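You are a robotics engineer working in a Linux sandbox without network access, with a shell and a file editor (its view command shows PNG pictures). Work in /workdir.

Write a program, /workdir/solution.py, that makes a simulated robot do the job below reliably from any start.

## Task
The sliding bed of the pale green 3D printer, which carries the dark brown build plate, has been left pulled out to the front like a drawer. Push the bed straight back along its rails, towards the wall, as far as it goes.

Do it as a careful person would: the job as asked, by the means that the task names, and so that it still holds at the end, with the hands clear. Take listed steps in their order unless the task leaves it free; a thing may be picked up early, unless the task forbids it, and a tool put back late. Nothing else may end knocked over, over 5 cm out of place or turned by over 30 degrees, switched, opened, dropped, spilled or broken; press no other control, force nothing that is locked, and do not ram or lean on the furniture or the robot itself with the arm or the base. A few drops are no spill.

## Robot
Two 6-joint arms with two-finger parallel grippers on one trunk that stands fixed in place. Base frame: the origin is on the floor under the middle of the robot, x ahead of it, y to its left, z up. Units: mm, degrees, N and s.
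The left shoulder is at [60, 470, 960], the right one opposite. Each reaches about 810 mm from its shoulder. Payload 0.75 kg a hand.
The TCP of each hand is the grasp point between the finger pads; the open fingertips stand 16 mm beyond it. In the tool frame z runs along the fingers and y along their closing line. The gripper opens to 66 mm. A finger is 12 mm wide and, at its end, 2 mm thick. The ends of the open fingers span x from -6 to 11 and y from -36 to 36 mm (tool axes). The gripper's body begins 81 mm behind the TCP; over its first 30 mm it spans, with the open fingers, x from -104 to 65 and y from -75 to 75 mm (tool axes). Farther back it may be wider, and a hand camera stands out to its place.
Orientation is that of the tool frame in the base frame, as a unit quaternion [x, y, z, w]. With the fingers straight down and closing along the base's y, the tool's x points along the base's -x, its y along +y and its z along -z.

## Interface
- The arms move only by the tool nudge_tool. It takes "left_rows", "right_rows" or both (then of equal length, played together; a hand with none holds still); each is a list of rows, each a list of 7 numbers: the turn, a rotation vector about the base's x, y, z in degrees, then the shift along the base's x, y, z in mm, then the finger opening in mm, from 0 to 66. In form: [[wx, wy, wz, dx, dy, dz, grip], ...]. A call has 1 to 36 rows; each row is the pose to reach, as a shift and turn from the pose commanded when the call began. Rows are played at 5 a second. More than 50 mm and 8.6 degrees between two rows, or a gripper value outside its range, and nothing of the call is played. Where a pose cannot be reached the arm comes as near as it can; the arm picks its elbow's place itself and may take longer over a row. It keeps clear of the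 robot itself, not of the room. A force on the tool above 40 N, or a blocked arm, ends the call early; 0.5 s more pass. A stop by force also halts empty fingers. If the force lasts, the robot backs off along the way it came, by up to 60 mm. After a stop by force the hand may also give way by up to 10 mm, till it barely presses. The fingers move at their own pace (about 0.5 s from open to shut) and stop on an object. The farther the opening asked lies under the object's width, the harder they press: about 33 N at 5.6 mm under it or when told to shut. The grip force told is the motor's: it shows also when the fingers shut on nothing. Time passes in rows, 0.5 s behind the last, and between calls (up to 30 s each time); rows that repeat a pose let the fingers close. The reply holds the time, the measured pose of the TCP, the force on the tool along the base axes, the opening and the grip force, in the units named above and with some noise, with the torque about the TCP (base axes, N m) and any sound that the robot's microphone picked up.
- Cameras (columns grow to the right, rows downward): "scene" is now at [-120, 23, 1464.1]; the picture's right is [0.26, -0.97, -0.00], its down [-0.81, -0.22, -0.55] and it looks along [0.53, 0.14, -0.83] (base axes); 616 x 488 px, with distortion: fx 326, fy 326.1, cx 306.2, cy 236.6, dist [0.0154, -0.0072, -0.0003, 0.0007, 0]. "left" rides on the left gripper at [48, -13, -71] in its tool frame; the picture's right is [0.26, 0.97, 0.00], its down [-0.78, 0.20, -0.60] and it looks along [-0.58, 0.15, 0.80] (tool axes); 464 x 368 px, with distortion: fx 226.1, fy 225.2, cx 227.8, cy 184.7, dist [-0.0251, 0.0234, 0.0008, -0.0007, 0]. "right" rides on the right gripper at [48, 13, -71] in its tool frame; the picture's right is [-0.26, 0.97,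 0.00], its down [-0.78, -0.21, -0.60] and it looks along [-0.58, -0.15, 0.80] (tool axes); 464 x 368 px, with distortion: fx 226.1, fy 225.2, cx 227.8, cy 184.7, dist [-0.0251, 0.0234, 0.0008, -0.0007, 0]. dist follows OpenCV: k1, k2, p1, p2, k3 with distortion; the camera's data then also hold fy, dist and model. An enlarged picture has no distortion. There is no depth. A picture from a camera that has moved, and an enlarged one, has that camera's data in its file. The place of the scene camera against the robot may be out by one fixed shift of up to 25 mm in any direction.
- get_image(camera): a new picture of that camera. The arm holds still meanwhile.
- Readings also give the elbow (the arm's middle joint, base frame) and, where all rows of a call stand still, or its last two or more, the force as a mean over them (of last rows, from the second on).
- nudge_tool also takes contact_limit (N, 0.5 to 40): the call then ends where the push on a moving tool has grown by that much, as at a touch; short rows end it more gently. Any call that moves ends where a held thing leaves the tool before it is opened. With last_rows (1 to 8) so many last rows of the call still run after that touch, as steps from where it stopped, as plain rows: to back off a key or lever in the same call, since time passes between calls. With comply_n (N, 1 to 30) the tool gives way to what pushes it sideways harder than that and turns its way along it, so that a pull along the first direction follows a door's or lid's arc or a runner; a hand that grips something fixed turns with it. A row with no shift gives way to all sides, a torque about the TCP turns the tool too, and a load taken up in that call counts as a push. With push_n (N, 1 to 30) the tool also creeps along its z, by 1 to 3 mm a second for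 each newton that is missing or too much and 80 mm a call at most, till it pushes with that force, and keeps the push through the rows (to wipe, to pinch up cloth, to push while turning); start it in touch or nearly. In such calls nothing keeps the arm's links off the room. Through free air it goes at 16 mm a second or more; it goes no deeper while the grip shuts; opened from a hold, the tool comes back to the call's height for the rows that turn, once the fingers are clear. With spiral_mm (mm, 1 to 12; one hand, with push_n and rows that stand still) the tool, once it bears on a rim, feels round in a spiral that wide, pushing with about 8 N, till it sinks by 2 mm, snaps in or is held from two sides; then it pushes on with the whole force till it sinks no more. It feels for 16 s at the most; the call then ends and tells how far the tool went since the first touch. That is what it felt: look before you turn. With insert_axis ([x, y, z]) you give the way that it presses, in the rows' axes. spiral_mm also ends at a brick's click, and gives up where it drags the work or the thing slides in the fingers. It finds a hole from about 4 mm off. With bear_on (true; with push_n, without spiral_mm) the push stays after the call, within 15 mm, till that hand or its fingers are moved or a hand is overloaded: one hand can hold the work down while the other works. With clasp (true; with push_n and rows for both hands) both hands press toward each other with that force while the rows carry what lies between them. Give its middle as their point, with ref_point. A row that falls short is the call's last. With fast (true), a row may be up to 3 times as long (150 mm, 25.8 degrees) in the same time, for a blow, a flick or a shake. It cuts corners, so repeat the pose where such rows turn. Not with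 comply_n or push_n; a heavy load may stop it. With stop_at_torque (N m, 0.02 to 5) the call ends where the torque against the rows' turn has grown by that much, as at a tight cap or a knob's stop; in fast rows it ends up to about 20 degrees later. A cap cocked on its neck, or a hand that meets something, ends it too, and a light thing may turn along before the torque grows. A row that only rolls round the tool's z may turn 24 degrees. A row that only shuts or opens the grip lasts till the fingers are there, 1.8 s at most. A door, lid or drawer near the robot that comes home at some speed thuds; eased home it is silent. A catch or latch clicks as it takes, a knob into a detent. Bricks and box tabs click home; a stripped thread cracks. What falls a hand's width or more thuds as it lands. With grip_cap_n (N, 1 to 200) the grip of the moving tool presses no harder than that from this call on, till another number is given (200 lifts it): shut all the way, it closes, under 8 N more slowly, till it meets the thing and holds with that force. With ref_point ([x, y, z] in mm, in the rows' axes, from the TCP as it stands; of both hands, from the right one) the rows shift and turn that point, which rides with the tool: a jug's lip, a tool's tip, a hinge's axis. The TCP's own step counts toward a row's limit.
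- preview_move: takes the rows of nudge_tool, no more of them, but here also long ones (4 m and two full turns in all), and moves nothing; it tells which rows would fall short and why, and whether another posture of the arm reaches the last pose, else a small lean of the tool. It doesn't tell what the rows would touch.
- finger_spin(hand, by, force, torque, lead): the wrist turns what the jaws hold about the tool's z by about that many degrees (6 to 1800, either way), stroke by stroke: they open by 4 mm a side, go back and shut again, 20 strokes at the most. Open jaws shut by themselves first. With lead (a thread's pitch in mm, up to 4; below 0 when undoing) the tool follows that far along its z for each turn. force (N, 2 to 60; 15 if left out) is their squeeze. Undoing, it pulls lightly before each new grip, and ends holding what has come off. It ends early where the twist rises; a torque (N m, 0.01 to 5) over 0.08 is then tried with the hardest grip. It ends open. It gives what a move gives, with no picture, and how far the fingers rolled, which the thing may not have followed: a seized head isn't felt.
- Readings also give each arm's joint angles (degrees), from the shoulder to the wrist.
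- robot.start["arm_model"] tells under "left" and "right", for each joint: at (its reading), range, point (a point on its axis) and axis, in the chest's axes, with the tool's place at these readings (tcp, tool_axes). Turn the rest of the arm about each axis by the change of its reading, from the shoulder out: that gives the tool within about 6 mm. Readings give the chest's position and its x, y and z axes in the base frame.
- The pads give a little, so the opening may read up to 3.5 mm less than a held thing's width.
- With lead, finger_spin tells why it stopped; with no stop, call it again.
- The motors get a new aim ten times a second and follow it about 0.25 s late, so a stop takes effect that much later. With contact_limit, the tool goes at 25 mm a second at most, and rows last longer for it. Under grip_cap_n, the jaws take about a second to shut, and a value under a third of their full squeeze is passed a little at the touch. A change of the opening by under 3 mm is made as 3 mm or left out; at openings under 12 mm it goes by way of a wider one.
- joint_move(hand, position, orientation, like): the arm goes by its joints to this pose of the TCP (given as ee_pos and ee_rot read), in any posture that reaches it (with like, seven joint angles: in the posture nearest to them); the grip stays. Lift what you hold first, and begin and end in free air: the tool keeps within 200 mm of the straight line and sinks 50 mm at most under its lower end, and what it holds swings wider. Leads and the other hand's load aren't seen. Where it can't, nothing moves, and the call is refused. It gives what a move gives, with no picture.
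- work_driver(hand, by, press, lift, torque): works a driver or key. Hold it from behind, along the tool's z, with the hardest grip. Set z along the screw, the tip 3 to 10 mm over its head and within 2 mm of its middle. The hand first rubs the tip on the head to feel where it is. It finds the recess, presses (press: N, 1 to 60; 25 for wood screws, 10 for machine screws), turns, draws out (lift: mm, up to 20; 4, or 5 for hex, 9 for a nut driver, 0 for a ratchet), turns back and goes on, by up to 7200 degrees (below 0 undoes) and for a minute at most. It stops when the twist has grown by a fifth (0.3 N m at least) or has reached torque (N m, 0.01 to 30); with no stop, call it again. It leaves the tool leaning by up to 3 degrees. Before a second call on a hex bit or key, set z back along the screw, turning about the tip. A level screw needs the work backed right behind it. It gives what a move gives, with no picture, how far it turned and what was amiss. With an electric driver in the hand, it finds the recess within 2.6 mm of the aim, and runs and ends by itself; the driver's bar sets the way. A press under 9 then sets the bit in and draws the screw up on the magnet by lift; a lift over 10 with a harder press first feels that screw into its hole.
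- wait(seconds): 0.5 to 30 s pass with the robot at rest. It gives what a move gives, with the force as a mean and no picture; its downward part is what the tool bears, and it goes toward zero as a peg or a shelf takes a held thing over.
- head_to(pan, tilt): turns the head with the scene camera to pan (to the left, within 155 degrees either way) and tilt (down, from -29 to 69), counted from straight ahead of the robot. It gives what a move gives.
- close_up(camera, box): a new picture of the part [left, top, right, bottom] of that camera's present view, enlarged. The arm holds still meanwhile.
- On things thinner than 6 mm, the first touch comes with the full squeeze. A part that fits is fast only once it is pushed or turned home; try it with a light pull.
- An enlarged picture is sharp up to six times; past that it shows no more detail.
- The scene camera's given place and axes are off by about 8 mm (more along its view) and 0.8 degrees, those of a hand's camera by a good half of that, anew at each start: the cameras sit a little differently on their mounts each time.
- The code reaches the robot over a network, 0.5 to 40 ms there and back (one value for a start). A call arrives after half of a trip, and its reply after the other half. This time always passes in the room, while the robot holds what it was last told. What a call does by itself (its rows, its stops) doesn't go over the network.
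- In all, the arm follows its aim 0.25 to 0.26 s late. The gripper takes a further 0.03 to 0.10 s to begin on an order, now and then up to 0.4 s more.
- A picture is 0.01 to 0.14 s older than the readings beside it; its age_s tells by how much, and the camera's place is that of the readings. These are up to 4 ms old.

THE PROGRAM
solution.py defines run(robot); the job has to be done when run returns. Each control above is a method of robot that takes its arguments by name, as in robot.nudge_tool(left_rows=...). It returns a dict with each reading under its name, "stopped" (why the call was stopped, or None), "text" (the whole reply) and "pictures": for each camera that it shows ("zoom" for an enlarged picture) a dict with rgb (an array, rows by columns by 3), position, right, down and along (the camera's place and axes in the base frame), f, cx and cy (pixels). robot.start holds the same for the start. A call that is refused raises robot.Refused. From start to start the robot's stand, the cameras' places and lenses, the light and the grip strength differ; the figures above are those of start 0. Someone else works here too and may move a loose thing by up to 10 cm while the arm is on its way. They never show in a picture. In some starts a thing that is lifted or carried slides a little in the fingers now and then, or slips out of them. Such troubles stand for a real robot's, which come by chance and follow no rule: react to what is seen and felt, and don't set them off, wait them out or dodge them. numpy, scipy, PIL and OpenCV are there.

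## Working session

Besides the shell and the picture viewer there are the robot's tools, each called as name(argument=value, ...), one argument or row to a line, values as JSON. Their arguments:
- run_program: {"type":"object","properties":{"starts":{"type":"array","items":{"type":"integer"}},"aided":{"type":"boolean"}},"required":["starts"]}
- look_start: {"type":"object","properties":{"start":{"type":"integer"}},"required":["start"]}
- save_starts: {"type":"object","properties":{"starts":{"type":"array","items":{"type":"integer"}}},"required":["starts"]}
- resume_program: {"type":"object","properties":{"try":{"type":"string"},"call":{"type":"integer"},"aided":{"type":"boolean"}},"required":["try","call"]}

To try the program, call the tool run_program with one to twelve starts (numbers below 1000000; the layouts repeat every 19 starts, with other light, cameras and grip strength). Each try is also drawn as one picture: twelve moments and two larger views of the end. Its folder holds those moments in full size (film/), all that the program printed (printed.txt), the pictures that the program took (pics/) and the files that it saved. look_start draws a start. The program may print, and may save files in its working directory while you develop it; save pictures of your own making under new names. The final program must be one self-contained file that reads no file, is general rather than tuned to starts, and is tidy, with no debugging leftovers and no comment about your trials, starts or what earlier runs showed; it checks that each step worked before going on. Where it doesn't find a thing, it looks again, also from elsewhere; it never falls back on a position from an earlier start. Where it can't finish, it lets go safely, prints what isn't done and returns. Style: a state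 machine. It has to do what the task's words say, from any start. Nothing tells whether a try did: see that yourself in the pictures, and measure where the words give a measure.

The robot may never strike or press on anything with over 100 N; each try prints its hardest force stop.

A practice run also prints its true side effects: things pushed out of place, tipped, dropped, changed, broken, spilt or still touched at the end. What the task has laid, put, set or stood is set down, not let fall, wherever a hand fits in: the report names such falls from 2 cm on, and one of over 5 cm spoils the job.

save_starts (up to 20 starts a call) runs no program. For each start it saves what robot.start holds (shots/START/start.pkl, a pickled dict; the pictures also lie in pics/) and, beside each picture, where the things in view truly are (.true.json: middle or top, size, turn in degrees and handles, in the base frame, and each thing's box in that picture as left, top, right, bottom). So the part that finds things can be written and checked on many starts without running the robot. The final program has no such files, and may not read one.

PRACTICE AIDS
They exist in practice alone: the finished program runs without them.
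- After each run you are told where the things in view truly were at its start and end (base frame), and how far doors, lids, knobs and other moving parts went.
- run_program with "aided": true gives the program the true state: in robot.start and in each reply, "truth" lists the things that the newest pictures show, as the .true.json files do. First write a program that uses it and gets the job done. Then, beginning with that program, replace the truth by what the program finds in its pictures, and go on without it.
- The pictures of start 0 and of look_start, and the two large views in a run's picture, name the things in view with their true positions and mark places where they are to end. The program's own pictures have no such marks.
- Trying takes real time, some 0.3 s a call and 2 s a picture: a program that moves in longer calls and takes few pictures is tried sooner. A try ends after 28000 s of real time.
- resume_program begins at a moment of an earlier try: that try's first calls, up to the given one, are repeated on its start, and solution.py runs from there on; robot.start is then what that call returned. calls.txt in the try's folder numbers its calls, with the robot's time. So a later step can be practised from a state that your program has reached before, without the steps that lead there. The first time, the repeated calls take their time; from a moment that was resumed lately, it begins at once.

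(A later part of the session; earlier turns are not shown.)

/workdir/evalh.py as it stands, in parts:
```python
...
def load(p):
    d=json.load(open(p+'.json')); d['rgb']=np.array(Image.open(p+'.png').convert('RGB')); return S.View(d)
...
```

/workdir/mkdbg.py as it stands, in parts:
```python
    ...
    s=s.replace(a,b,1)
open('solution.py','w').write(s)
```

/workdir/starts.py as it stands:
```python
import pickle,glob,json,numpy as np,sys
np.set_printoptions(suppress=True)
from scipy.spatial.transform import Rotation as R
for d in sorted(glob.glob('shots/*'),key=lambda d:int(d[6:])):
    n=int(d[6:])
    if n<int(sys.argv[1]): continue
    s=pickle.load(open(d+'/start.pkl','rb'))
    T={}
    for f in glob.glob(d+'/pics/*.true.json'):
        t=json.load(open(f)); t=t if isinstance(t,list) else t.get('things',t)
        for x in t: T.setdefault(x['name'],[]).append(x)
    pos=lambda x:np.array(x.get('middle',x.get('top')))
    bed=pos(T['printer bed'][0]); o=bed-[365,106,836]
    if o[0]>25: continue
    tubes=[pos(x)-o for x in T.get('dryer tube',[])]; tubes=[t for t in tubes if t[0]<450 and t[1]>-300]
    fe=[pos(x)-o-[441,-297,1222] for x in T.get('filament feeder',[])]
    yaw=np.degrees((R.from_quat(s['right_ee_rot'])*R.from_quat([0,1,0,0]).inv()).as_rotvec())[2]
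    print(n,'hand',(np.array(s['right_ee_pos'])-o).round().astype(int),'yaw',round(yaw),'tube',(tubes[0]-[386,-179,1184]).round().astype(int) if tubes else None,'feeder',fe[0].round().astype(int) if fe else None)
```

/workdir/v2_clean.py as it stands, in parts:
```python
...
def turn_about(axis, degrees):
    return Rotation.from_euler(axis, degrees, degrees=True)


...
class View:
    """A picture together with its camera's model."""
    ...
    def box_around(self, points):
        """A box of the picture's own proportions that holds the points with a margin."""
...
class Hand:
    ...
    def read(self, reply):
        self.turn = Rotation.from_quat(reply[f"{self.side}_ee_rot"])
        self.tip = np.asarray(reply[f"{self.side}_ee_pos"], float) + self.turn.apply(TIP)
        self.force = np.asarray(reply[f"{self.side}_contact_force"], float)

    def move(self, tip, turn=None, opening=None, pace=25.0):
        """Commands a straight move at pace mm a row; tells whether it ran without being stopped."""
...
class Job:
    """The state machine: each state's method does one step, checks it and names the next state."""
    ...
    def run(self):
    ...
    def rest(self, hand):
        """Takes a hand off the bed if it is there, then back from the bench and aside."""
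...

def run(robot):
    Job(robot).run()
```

```bash
cd /workdir && sed -i "s/x.get('middle',x.get('top'))/x['centre']/" starts.py && python starts.py 0; python - <<'E'
import json
for f in ['scene','right']:
  for x in json.load(open(f'/workdir/shots/1013/pics/000_{f}.true.json'))['things']:
    if x['name'] in ('dryer tube','filament feeder','filament dryer'): print({k:v for k,v in x.items() if k!='box'})
E
```

```text
0 hand [ 279 -134 1065] yaw -11 tube [2 8 2] feeder [-3  5  0]
1 hand [ 286 -104 1087] yaw -18 tube [ 5 28  4] feeder [-19  21   0]
4 hand [ 253  -91 1032] yaw 0 tube [1 0 0] feeder None
6 hand [ 295 -119 1006] yaw -16 tube [ 7  1 -4] feeder None
7 hand [ 319 -129 1055] yaw -8 tube [14  8  1] feeder [-4  5  0]
9 hand [ 295 -110 1066] yaw -23 tube [ 7 19  2] feeder [-1 18  8]
11 hand [ 256  -86 1000] yaw 0 tube [0 0 0] feeder None
13 hand [ 282 -102 1073] yaw -16 tube [ 3 29  1] feeder [-18  24   0]
17 hand [ 290 -166 1122] yaw -5 tube [ 7 24  9] feeder [-12  20   0]
1013 hand [ 317 -158 1055] yaw 0 tube [0 0 0] feeder [0 0 0]
1900 hand [ 262 -125 1057] yaw 0 tube [1 0 0] feeder None
1904 hand [ 308 -143 1066] yaw -6 tube [ 8 18  3] feeder [-10  15   0]
1906 hand [ 269 -108 1044] yaw 0 tube [1 0 0] feeder None
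1907 hand [ 300 -146 1057] yaw -3 tube [3 1 2] feeder [0 0 0]
1909 hand [ 307 -150 1063] yaw -7 tube [9 4 3] feeder [-1  1  0]
1911 hand [ 324 -135 1089] yaw -11 tube [19 23  4] feeder [-3 20  1]
1913 hand [ 309 -148 1111] yaw -8 tube [14 23  7] feeder [-7 20  0]
1917 hand [ 294 -158 1093] yaw -5 tube [ 5 16  6] feeder [-11  13   0]
1919 hand [ 315 -120 1015] yaw -22 tube [13  0 -5] feeder None
1925 hand [ 318 -117 1016] yaw -21 tube [13  0 -6] feeder None
1938 hand [ 276  -90 1026] yaw 0 tube [1 0 0] feeder None
1944 hand [275 -92 998] yaw 0 tube [1 0 0] feeder None
1957 hand [ 302  -99 1050] yaw -16 tube [14 24 -2] feeder [-10  20   2]
1963 hand [ 263 -124 1042] yaw 0 tube [1 0 0] feeder None
1976 hand [ 282 -124 1083] yaw -10 tube [ 3 28  3] feeder [-17  25   0]
1982 hand [ 265 -118 1030] yaw 0 tube [1 0 0] feeder None
1995 hand [ 278 -132 1045] yaw -10 tube [2 2 0] feeder [0 0 0]
2001 hand [ 274 -130 1103] yaw -7 tube [ 5 24 -4] feeder [-14  23   0]
{'name': 'dryer tube', 'centre': [386.0, -179.0, 1184.0], 'corners': [[392.0, -125.0, 1157.0], [390.0, -125.0, 1167.0], [375.0, -262.0, 1284.0], [375.0, -262.0, 1284.0]], 'top_z': 1284.0}
{'name': 'dryer tube', 'centre': [493.0, -203.0, 1195.0], 'corners': [[519.0, -201.0, 1191.0], [509.0, -175.0, 1085.0], [422.0, -226.0, 1289.0], [422.0, -226.0, 1289.0]], 'top_z': 1289.0}
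{'name': 'filament feeder', 'centre': [441.0, -297.0, 1222.0], 'size': [192.0, 177.0, 307.0], 'yaw': -90.0, 'tilt': 0, 'foot_top_z': [1069.0, 1376.0]}
{'name': 'dryer tube', 'centre': [386.0, -179.0, 1184.0], 'corners': [[392.0, -125.0, 1157.0], [390.0, -125.0, 1167.0], [375.0, -262.0, 1284.0], [375.0, -262.0, 1284.0]], 'top_z': 1284.0}
{'name': 'dryer tube', 'centre': [493.0, -203.0, 1195.0], 'corners': [[519.0, -201.0, 1191.0], [509.0, -175.0, 1085.0], [422.0, -226.0, 1289.0], [422.0, -226.0, 1289.0]], 'top_z': 1289.0}
{'name': 'filament feeder', 'centre': [441.0, -297.0, 1222.0], 'size': [192.0, 177.0, 307.0], 'yaw': -90.0, 'tilt': 0, 'foot_top_z': [1069.0, 1376.0]}
```

save_starts(
  starts=[3800,3806,3819,3825,3838,3844,3857,3863,3876,3882,3804,3807,3809,3811,3813,3817,3823,3826,3828,3830],
)

```text
shots/3800: start.pkl, pics/000_scene.true.json, pics/000_right.true.json, pics/000_left.true.json
shots/3806: start.pkl, pics/000_scene.true.json, pics/000_right.true.json, pics/000_left.true.json
shots/3819: start.pkl, pics/000_scene.true.json, pics/000_right.true.json, pics/000_left.true.json
shots/3825: start.pkl, pics/000_scene.true.json, pics/000_right.true.json, pics/000_left.true.json
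shots/3838: start.pkl, pics/000_scene.true.json, pics/000_right.true.json, pics/000_left.true.json
start 3844: the simulator could not run this start; take another
shots/3857: start.pkl, pics/000_scene.true.json, pics/000_right.true.json, pics/000_left.true.json
shots/3863: start.pkl, pics/000_scene.true.json, pics/000_right.true.json, pics/000_left.true.json
shots/3876: start.pkl, pics/000_scene.true.json, pics/000_right.true.json, pics/000_left.true.json
shots/3882: start.pkl, pics/000_scene.true.json, pics/000_right.true.json, pics/000_left.true.json
shots/3804: start.pkl, pics/000_scene.true.json, pics/000_right.true.json, pics/000_left.true.json
shots/3807: start.pkl, pics/000_scene.true.json, pics/000_right.true.json, pics/000_left.true.json
shots/3809: start.pkl, pics/000_scene.true.json, pics/000_right.true.json, pics/000_left.true.json
start 3811: the simulator could not run this start; take another
shots/3813: start.pkl, pics/000_scene.true.json, pics/000_right.true.json, pics/000_left.true.json
shots/3817: start.pkl, pics/000_scene.true.json, pics/000_right.true.json, pics/000_left.true.json
shots/3823: start.pkl, pics/000_scene.true.json, pics/000_right.true.json, pics/000_left.true.json
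start 3826: the simulator could not run this start; take another
shots/3828: start.pkl, pics/000_scene.true.json, pics/000_right.true.json, pics/000_left.true.json
shots/3830: start.pkl, pics/000_scene.true.json, pics/000_right.true.json, pics/000_left.true.json
```

save_starts(
  starts=[3832,3836,3842,3845,3847,3849,3851,3855,3861,3864,3866,3868,3870,3874,3880,3883,3885,3887,3889,3893],
)

```text
shots/3832: start.pkl, pics/000_scene.true.json, pics/000_right.true.json, pics/000_left.true.json
shots/3836: start.pkl, pics/000_scene.true.json, pics/000_right.true.json, pics/000_left.true.json
shots/3842: start.pkl, pics/000_scene.true.json, pics/000_right.true.json, pics/000_left.true.json
shots/3845: start.pkl, pics/000_scene.true.json, pics/000_right.true.json, pics/000_left.true.json
shots/3847: start.pkl, pics/000_scene.true.json, pics/000_right.true.json, pics/000_left.true.json
shots/3849: start.pkl, pics/000_scene.true.json, pics/000_right.true.json, pics/000_left.true.json
shots/3851: start.pkl, pics/000_scene.true.json, pics/000_right.true.json, pics/000_left.true.json
start 3855: the simulator could not run this start; take another
shots/3861: start.pkl, pics/000_scene.true.json, pics/000_right.true.json, pics/000_left.true.json
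shots/3864: start.pkl, pics/000_scene.true.json, pics/000_right.true.json, pics/000_left.true.json
shots/3866: start.pkl, pics/000_scene.true.json, pics/000_right.true.json, pics/000_left.true.json
shots/3868: start.pkl, pics/000_scene.true.json, pics/000_right.true.json, pics/000_left.true.json
shots/3870: start.pkl, pics/000_scene.true.json, pics/000_right.true.json, pics/000_left.true.json
shots/3874: start.pkl, pics/000_scene.true.json, pics/000_right.true.json, pics/000_left.true.json
shots/3880: start.pkl, pics/000_scene.true.json, pics/000_right.true.json, pics/000_left.true.json
start 3883: the simulator could not run this start; take another
shots/3885: start.pkl, pics/000_scene.true.json, pics/000_right.true.json, pics/000_left.true.json
shots/3887: start.pkl, pics/000_scene.true.json, pics/000_right.true.json, pics/000_left.true.json
shots/3889: start.pkl, pics/000_scene.true.json, pics/000_right.true.json, pics/000_left.true.json
shots/3893: start.pkl, pics/000_scene.true.json, pics/000_right.true.json, pics/000_left.true.json
```

```bash
cd /workdir && python starts.py 3000 | awk '{s=$0; gsub(/[][]/," ",s); split(s,a," "); if (a[3]>=295) print $0}'
```

```text
3809 hand [ 329 -120 1063] yaw -12 tube [24 25  1] feeder [ 3 17  2]
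3813 hand [ 303 -148 1077] yaw -5 tube [6 9 5] feeder [-6  5  0]
3823 hand [ 304 -157 1117] yaw -9 tube [14 23  9] feeder [-7 20  0]
3828 hand [ 308 -148 1035] yaw -7 tube [ 6  1 -2] feeder [0 0 0]
3830 hand [ 304 -146 1098] yaw -5 tube [11 24  6] feeder [-10  20   0]
3832 hand [ 307 -146 1060] yaw -6 tube [6 2 3] feeder [0 0 0]
3836 hand [ 304 -151 1106] yaw -7 tube [10 24  8] feeder [-13  20   0]
3845 hand [ 316 -130 1079] yaw -7 tube [14 19  4] feeder [-12  17   0]
3849 hand [ 315 -140 1066] yaw -9 tube [10 10  3] feeder [-5  6  0]
3851 hand [ 298 -142 1121] yaw 0 tube [-3 -2  0] feeder [-6 -5  0]
3857 hand [ 303 -112 1043] yaw -17 tube [ 9 14 -2] feeder [-5 10  0]
3861 hand [ 317 -140 1101] yaw -12 tube [20 22  8] feeder [-9 21  0]
3866 hand [ 300 -155 1115] yaw -6 tube [10 24  9] feeder [-10  21   0]
3868 hand [ 303 -149 1089] yaw -5 tube [ 7 16  6] feeder [-10  13   0]
3870 hand [ 299 -149 1060] yaw -4 tube [4 1 2] feeder [0 0 0]
3874 hand [ 307 -153 1117] yaw -9 tube [12 24 11] feeder [-10  22   0]
3876 hand [ 310 -117 1079] yaw -17 tube [ 3 29  4] feeder [-18  22   1]
3889 hand [ 297 -153 1090] yaw -5 tube [ 6 11  6] feeder [-7  7  0]
3893 hand [ 322 -133 1076] yaw -11 tube [14 25  5] feeder [-14  23   0]
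```

```bash
cd /workdir && python - <<'E'
s=open('v2_clean.py').read()
s=s[:s.index("def run(robot):")]+'''def run(robot):
    job = Job(robot)
    job.rest(job.hand)
    h = job.idle_hand
    robot.head_to(pan=-25, tilt=35)
    robot.wait(seconds=0.5)
    def shot():
        v = View(robot.get_image(camera="scene")["pictures"]["scene"])
        robot.close_up(camera="scene", box=v.box_around(np.array([[330, h.tip[1] + 100, 1050], [380, h.tip[1] - 110, 1280.0]])))
    shot()
    log = []
    yaw = 0
    while h.aim[0] > 170:
        ok = h.move(h.aim - [15, 0, 0])
        lag = h.tip[0] - h.aim[0]
        log.append(f"{h.tip[0]:.0f}:{lag:.0f}/{np.linalg.norm(h.force):.0f}")
        if not ok or (lag > 14 and yaw > -60):
            shot()
            yaw -= 20
            h.move(h.tip, turn_about("z", -20) * h.aim_turn)
            log.append(f"[yaw {yaw} ok {ok} F {np.linalg.norm(h.force):.0f}]")
    print(" ".join(log))
'''
open('solution.py','w').write(s)
E
```

```text
(no output)
```

run_program(
  starts=[1013,3851,3870],
)

```text
start 1013: the program ran to its end; ended at 16 s after 20 calls; force stops 0; side effects: printer bed was not taken as far as it goes; picture: runs/020_start1013/film.png
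truly, at the start (base frame, mm): printer bed middle [365.0, 106.0, 836.0], slid to -50.0 (shut -50.0, open 160.0); dryer tube middle [386.0, -179.0, 1184.0]; filament spool middle [385.0, -266.0, 951.0], turned -90.0 degrees; left feeder spindle middle [440.0, -231.0, 1184.0], turned to -0.0 degrees (shut 0.0, open 360.0); printer park key middle [250.0, -113.0, 845.0], slid to -0.0 (shut 0.0, open 2.0); print head middle [508.0, 51.0, 1120.0], slid to -0.0 (shut -180.0, open 75.0); printer heat key middle [250.0, -93.0, 845.0], slid to -0.0 (shut 0.0, open 2.0); dryer tube middle [493.0, -203.0, 1195.0]; printer model key middle [250.0, -73.0, 845.0], slid to -0.0 (shut 0.0, open 2.0); printer print key middle [250.0, -53.0, 845.0], slid to -0.0 (shut 0.0, open 2.0); printer gantry middle [549.0, 95.0, 1085.0], slid to 200.0 (shut 0.0, open 210.0); textured build plate middle [358.0, 105.0, 845.0], turned -90.0 degrees; outer left roller middle [446.0, -214.0, 860.0], turned to -0.6 degrees (shut 0.0, open 360.0); filament feeder middle [441.0, -297.0, 1222.0], turned -90.0 degrees; dryer door middle [331.0, -393.0, 958.0], turned to 0.0 degrees (shut 0.0, open 92.0); feed tube middle [427.0, -112.0, 1287.0]
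truly, at the end (base frame, mm): printer bed middle [365.0, 106.0, 836.0], slid to -50.0 (shut -50.0, open 160.0); printer park key middle [250.0, -113.0, 845.0], slid to -0.0 (shut 0.0, open 2.0); printer heat key middle [250.0, -93.0, 845.0], slid to -0.0 (shut 0.0, open 2.0); printer model key middle [250.0, -73.0, 845.0], slid to -0.0 (shut 0.0, open 2.0); printer print key middle [250.0, -53.0, 845.0], slid to -0.0 (shut 0.0, open 2.0); filament spool middle [385.0, -266.0, 951.0], turned -90.0 degrees; dryer tube middle [386.0, -179.0, 1184.0]; filament offcut middle [250.0, -26.0, 819.0], turned -85.0 degrees; dryer door middle [331.0, -393.0, 958.0], turned to 0.0 degrees (shut 0.0, open 92.0); dryer run key middle [323.0, -315.0, 816.0], slid to -0.0 (shut 0.0, open 2.0); left feeder spindle middle [440.0, -231.0, 1184.0], turned to 0.0 degrees (shut 0.0, open 360.0); dryer plus key middle [323.0, -337.0, 816.0], slid to -0.0 (shut 0.0, open 2.0); left unload key middle [352.0, -262.0, 1299.0], slid to -0.0 (shut 0.0, open 2.0); outer left roller middle [446.0, -214.0, 860.0], turned to -0.6 degrees (shut 0.0, open 360.0); dryer minus key middle [323.0, -359.0, 816.0], slid to -0.0 (shut 0.0, open 2.0); left feed key middle [352.0, -262.0, 1325.0], slid to -0.0 (shut 0.0, open 2.0)
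truly, parts that move: printer bed slides from -50 (shut) to 160 (open) mm: -50 at the start, -50 to -50 on the way, -50 at the end; left feeder spindle turns from 0 (shut) to 360 (open) degrees: -0 at the start, -0 to -0 on the way, 0 at the end; printer park key slides from 0 (shut) to 2 (open) mm: -0 at the start, -0 to -0 on the way, -0 at the end; print head slides from -180 (shut) to 75 (open) mm: -0 at the start, -0 to -0 on the way, -0 at the end; printer heat key slides from 0 (shut) to 2 (open) mm: -0 at the start, -0 to -0 on the way, -0 at the end; printer model key slides from 0 (shut) to 2 (open) mm: -0 at the start, -0 to -0 on the way, -0 at the end; printer print key slides from 0 (shut) to 2 (open) mm: -0 at the start, -0 to -0 on the way, -0 at the end; printer gantry slides from 0 (shut) to 210 (open) mm: 200 at the start, 200 to 200 on the way, 200 at the end
304:3/19 292:5/19 280:8/20 269:12/23 258:17/27 [yaw -20 ok True F 18] 246:3/18 231:3/18 217:3/16 201:3/16 186:3/16 171:2/16

start 3851: the program ran to its end; ended at 13 s after 15 calls; force stops 0; side effects: printer bed was not taken as far as it goes; picture: runs/020_start3851/film.png
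truly, at the start (base frame, mm): printer bed middle [365.0, 56.0, 836.0], slid to -50.0 (shut -50.0, open 160.0); dryer tube middle [383.0, -231.0, 1184.0]; textured build plate middle [358.0, 55.0, 845.0], turned -90.0 degrees; left feeder spindle middle [436.0, -286.0, 1184.0], turned to 0.0 degrees (shut 0.0, open 360.0); feed tube middle [423.0, -162.0, 1281.0]; dryer tube middle [490.0, -256.0, 1195.0]; filament spool middle [385.0, -316.0, 951.0], turned -90.0 degrees; filament feeder middle [435.0, -352.0, 1222.0], turned -92.0 degrees; print head middle [508.0, 1.0, 1119.0], slid to -0.0 (shut -180.0, open 75.0); feed tube middle [437.0, -85.0, 1295.0]; printer gantry middle [549.0, 45.0, 1085.0], slid to 199.9 (shut 0.0, open 210.0); printer park key middle [250.0, -163.0, 845.0], slid to -0.0 (shut 0.0, open 2.0); printer print key middle [250.0, -103.0, 845.0], slid to -0.0 (shut 0.0, open 2.0); printer heat key middle [250.0, -143.0, 845.0], slid to -0.0 (shut 0.0, open 2.0); printer model key middle [250.0, -123.0, 845.0], slid to -0.0 (shut 0.0, open 2.0); purge curl middle [480.0, 238.0, 782.0], turned -162.0 degrees
truly, at the end (base frame, mm): printer bed middle [365.0, 56.0, 836.0], slid to -50.0 (shut -50.0, open 160.0); dryer tube middle [383.0, -231.0, 1184.0]; left unload key middle [347.0, -313.0, 1299.0], slid to -0.0 (shut 0.0, open 2.0); printer park key middle [250.0, -163.0, 845.0], slid to -0.0 (shut 0.0, open 2.0); printer heat key middle [250.0, -143.0, 845.0], slid to -0.0 (shut 0.0, open 2.0); printer model key middle [250.0, -123.0, 845.0], slid to -0.0 (shut 0.0, open 2.0); left feeder spindle middle [436.0, -286.0, 1184.0], turned to 0.0 degrees (shut 0.0, open 360.0); printer print key middle [250.0, -103.0, 845.0], slid to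 -0.0 (shut 0.0, open 2.0); left feed key middle [347.0, -313.0, 1325.0], slid to -0.0 (shut 0.0, open 2.0); filament spool middle [385.0, -316.0, 951.0], turned -90.0 degrees; feed tube middle [424.0, -163.0, 1287.0]; right unload key middle [345.0, -384.0, 1299.0], slid to -0.0 (shut 0.0, open 2.0); filament feeder middle [435.0, -352.0, 1222.0], turned -92.0 degrees; right feed key middle [345.0, -384.0, 1325.0], slid to -0.0 (shut 0.0, open 2.0); dryer tube middle [490.0, -256.0, 1195.0]; feed tube middle [438.0, -84.0, 1296.0]
truly, parts that move: printer bed slides from -50 (shut) to 160 (open) mm: -50 at the start, -50 to -50 on the way, -50 at the end; left feeder spindle turns from 0 (shut) to 360 (open) degrees: 0 at the start, 0 to 0 on the way, 0 at the end; print head slides from -180 (shut) to 75 (open) mm: -0 at the start, -0 to -0 on the way, -0 at the end; printer gantry slides from 0 (shut) to 210 (open) mm: 199.9 at the start, 199.9 to 199.9 on the way, 199.9 at the end; printer park key slides from 0 (shut) to 2 (open) mm: -0 at the start, -0 to -0 on the way, -0 at the end; printer print key slides from 0 (shut) to 2 (open) mm: -0 at the start, -0 to -0 on the way, -0 at the end; printer heat key slides from 0 (shut) to 2 (open) mm: -0 at the start, -0 to -0 on the way, -0 at the end; printer model key slides from 0 (shut) to 2 (open) mm: -0 at the start, -0 to -0 on the way, -0 at the end
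287:3/22 271:3/22 257:3/21 240:2/20 225:2/19 210:2/20 195:2/19 180:2/20 166:3/18

start 3870: the program ran to its end; ended at 13 s after 15 calls; force stops 0; side effects: printer bed was not taken as far as it goes; picture: runs/020_start3870/film.png
truly, at the start (base frame, mm): printer bed middle [365.0, 56.0, 836.0], slid to -50.0 (shut -50.0, open 160.0); textured build plate middle [358.0, 55.0, 845.0], turned -90.0 degrees; dryer tube middle [390.0, -228.0, 1186.0]; filament spool middle [385.0, -316.0, 951.0], turned -90.0 degrees; left feeder spindle middle [440.0, -281.0, 1184.0], turned to 0.0 degrees (shut 0.0, open 360.0); print head middle [508.0, 1.0, 1120.0], slid to -0.0 (shut -180.0, open 75.0); printer park key middle [250.0, -163.0, 845.0], slid to -0.0 (shut 0.0, open 2.0); printer gantry middle [549.0, 45.0, 1085.0], slid to 200.0 (shut 0.0, open 210.0); printer heat key middle [250.0, -143.0, 845.0], slid to -0.0 (shut 0.0, open 2.0); printer model key middle [250.0, -123.0, 845.0], slid to -0.0 (shut 0.0, open 2.0); printer print key middle [250.0, -103.0, 845.0], slid to -0.0 (shut 0.0, open 2.0); dryer tube middle [493.0, -253.0, 1195.0]; outer left roller middle [446.0, -264.0, 860.0], turned to -0.6 degrees (shut 0.0, open 360.0); dryer door middle [331.0, -443.0, 958.0], turned to 0.0 degrees (shut 0.0, open 92.0); feed tube middle [427.0, -162.0, 1287.0]; filament feeder middle [441.0, -347.0, 1222.0], turned -90.0 degrees
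truly, at the end (base frame, mm): printer bed middle [365.0, 56.0, 836.0], slid to -50.0 (shut -50.0, open 160.0); printer park key middle [250.0, -163.0, 845.0], slid to -0.0 (shut 0.0, open 2.0); printer heat key middle [250.0, -143.0, 845.0], slid to -0.0 (shut 0.0, open 2.0); printer model key middle [250.0, -123.0, 845.0], slid to -0.0 (shut 0.0, open 2.0); printer print key middle [250.0, -103.0, 845.0], slid to -0.0 (shut 0.0, open 2.0); dryer tube middle [387.0, -229.0, 1184.0]; filament spool middle [385.0, -316.0, 951.0], turned -90.0 degrees; dryer door middle [331.0, -443.0, 958.0], turned to 0.0 degrees (shut 0.0, open 92.0); left feeder spindle middle [440.0, -281.0, 1184.0], turned to 0.0 degrees (shut 0.0, open 360.0); left unload key middle [352.0, -312.0, 1299.0], slid to -0.0 (shut 0.0, open 2.0); dryer run key middle [323.0, -365.0, 816.0], slid to -0.0 (shut 0.0, open 2.0); dryer plus key middle [323.0, -387.0, 816.0], slid to -0.0 (shut 0.0, open 2.0); left feed key middle [352.0, -312.0, 1325.0], slid to -0.0 (shut 0.0, open 2.0); outer left roller middle [446.0, -264.0, 860.0], turned to -0.6 degrees (shut 0.0, open 360.0); feed tube middle [427.0, -162.0, 1287.0]; filament feeder middle [441.0, -347.0, 1222.0], turned -90.0 degrees
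truly, parts that move: printer bed slides from -50 (shut) to 160 (open) mm: -50 at the start, -50 to -50 on the way, -50 at the end; left feeder spindle turns from 0 (shut) to 360 (open) degrees: 0 at the start, 0 to 0 on the way, 0 at the end; print head slides from -180 (shut) to 75 (open) mm: -0 at the start, -0 to -0 on the way, -0 at the end; printer park key slides from 0 (shut) to 2 (open) mm: -0 at the start, -0 to -0 on the way, -0 at the end; printer gantry slides from 0 (shut) to 210 (open) mm: 200 at the start, 200 to 200 on the way, 200 at the end; printer heat key slides from 0 (shut) to 2 (open) mm: -0 at the start, -0 to -0 on the way, -0 at the end; printer model key slides from 0 (shut) to 2 (open) mm: -0 at the start, -0 to -0 on the way, -0 at the end; printer print key slides from 0 (shut) to 2 (open) mm: -0 at the start, -0 to -0 on the way, -0 at the end
287:3/19 272:3/18 257:3/18 241:2/18 226:2/18 211:2/18 196:2/17 182:3/17 166:2/17
```

```bash
cd /workdir && cp solution.py exp_yaw.py; cp v2_clean.py solution.py; ls runs/017_start*/pics | grep -E "zoom.png|runs"
```

```text
ls: cannot access 'runs/017_start*/pics': No such file or directory
```

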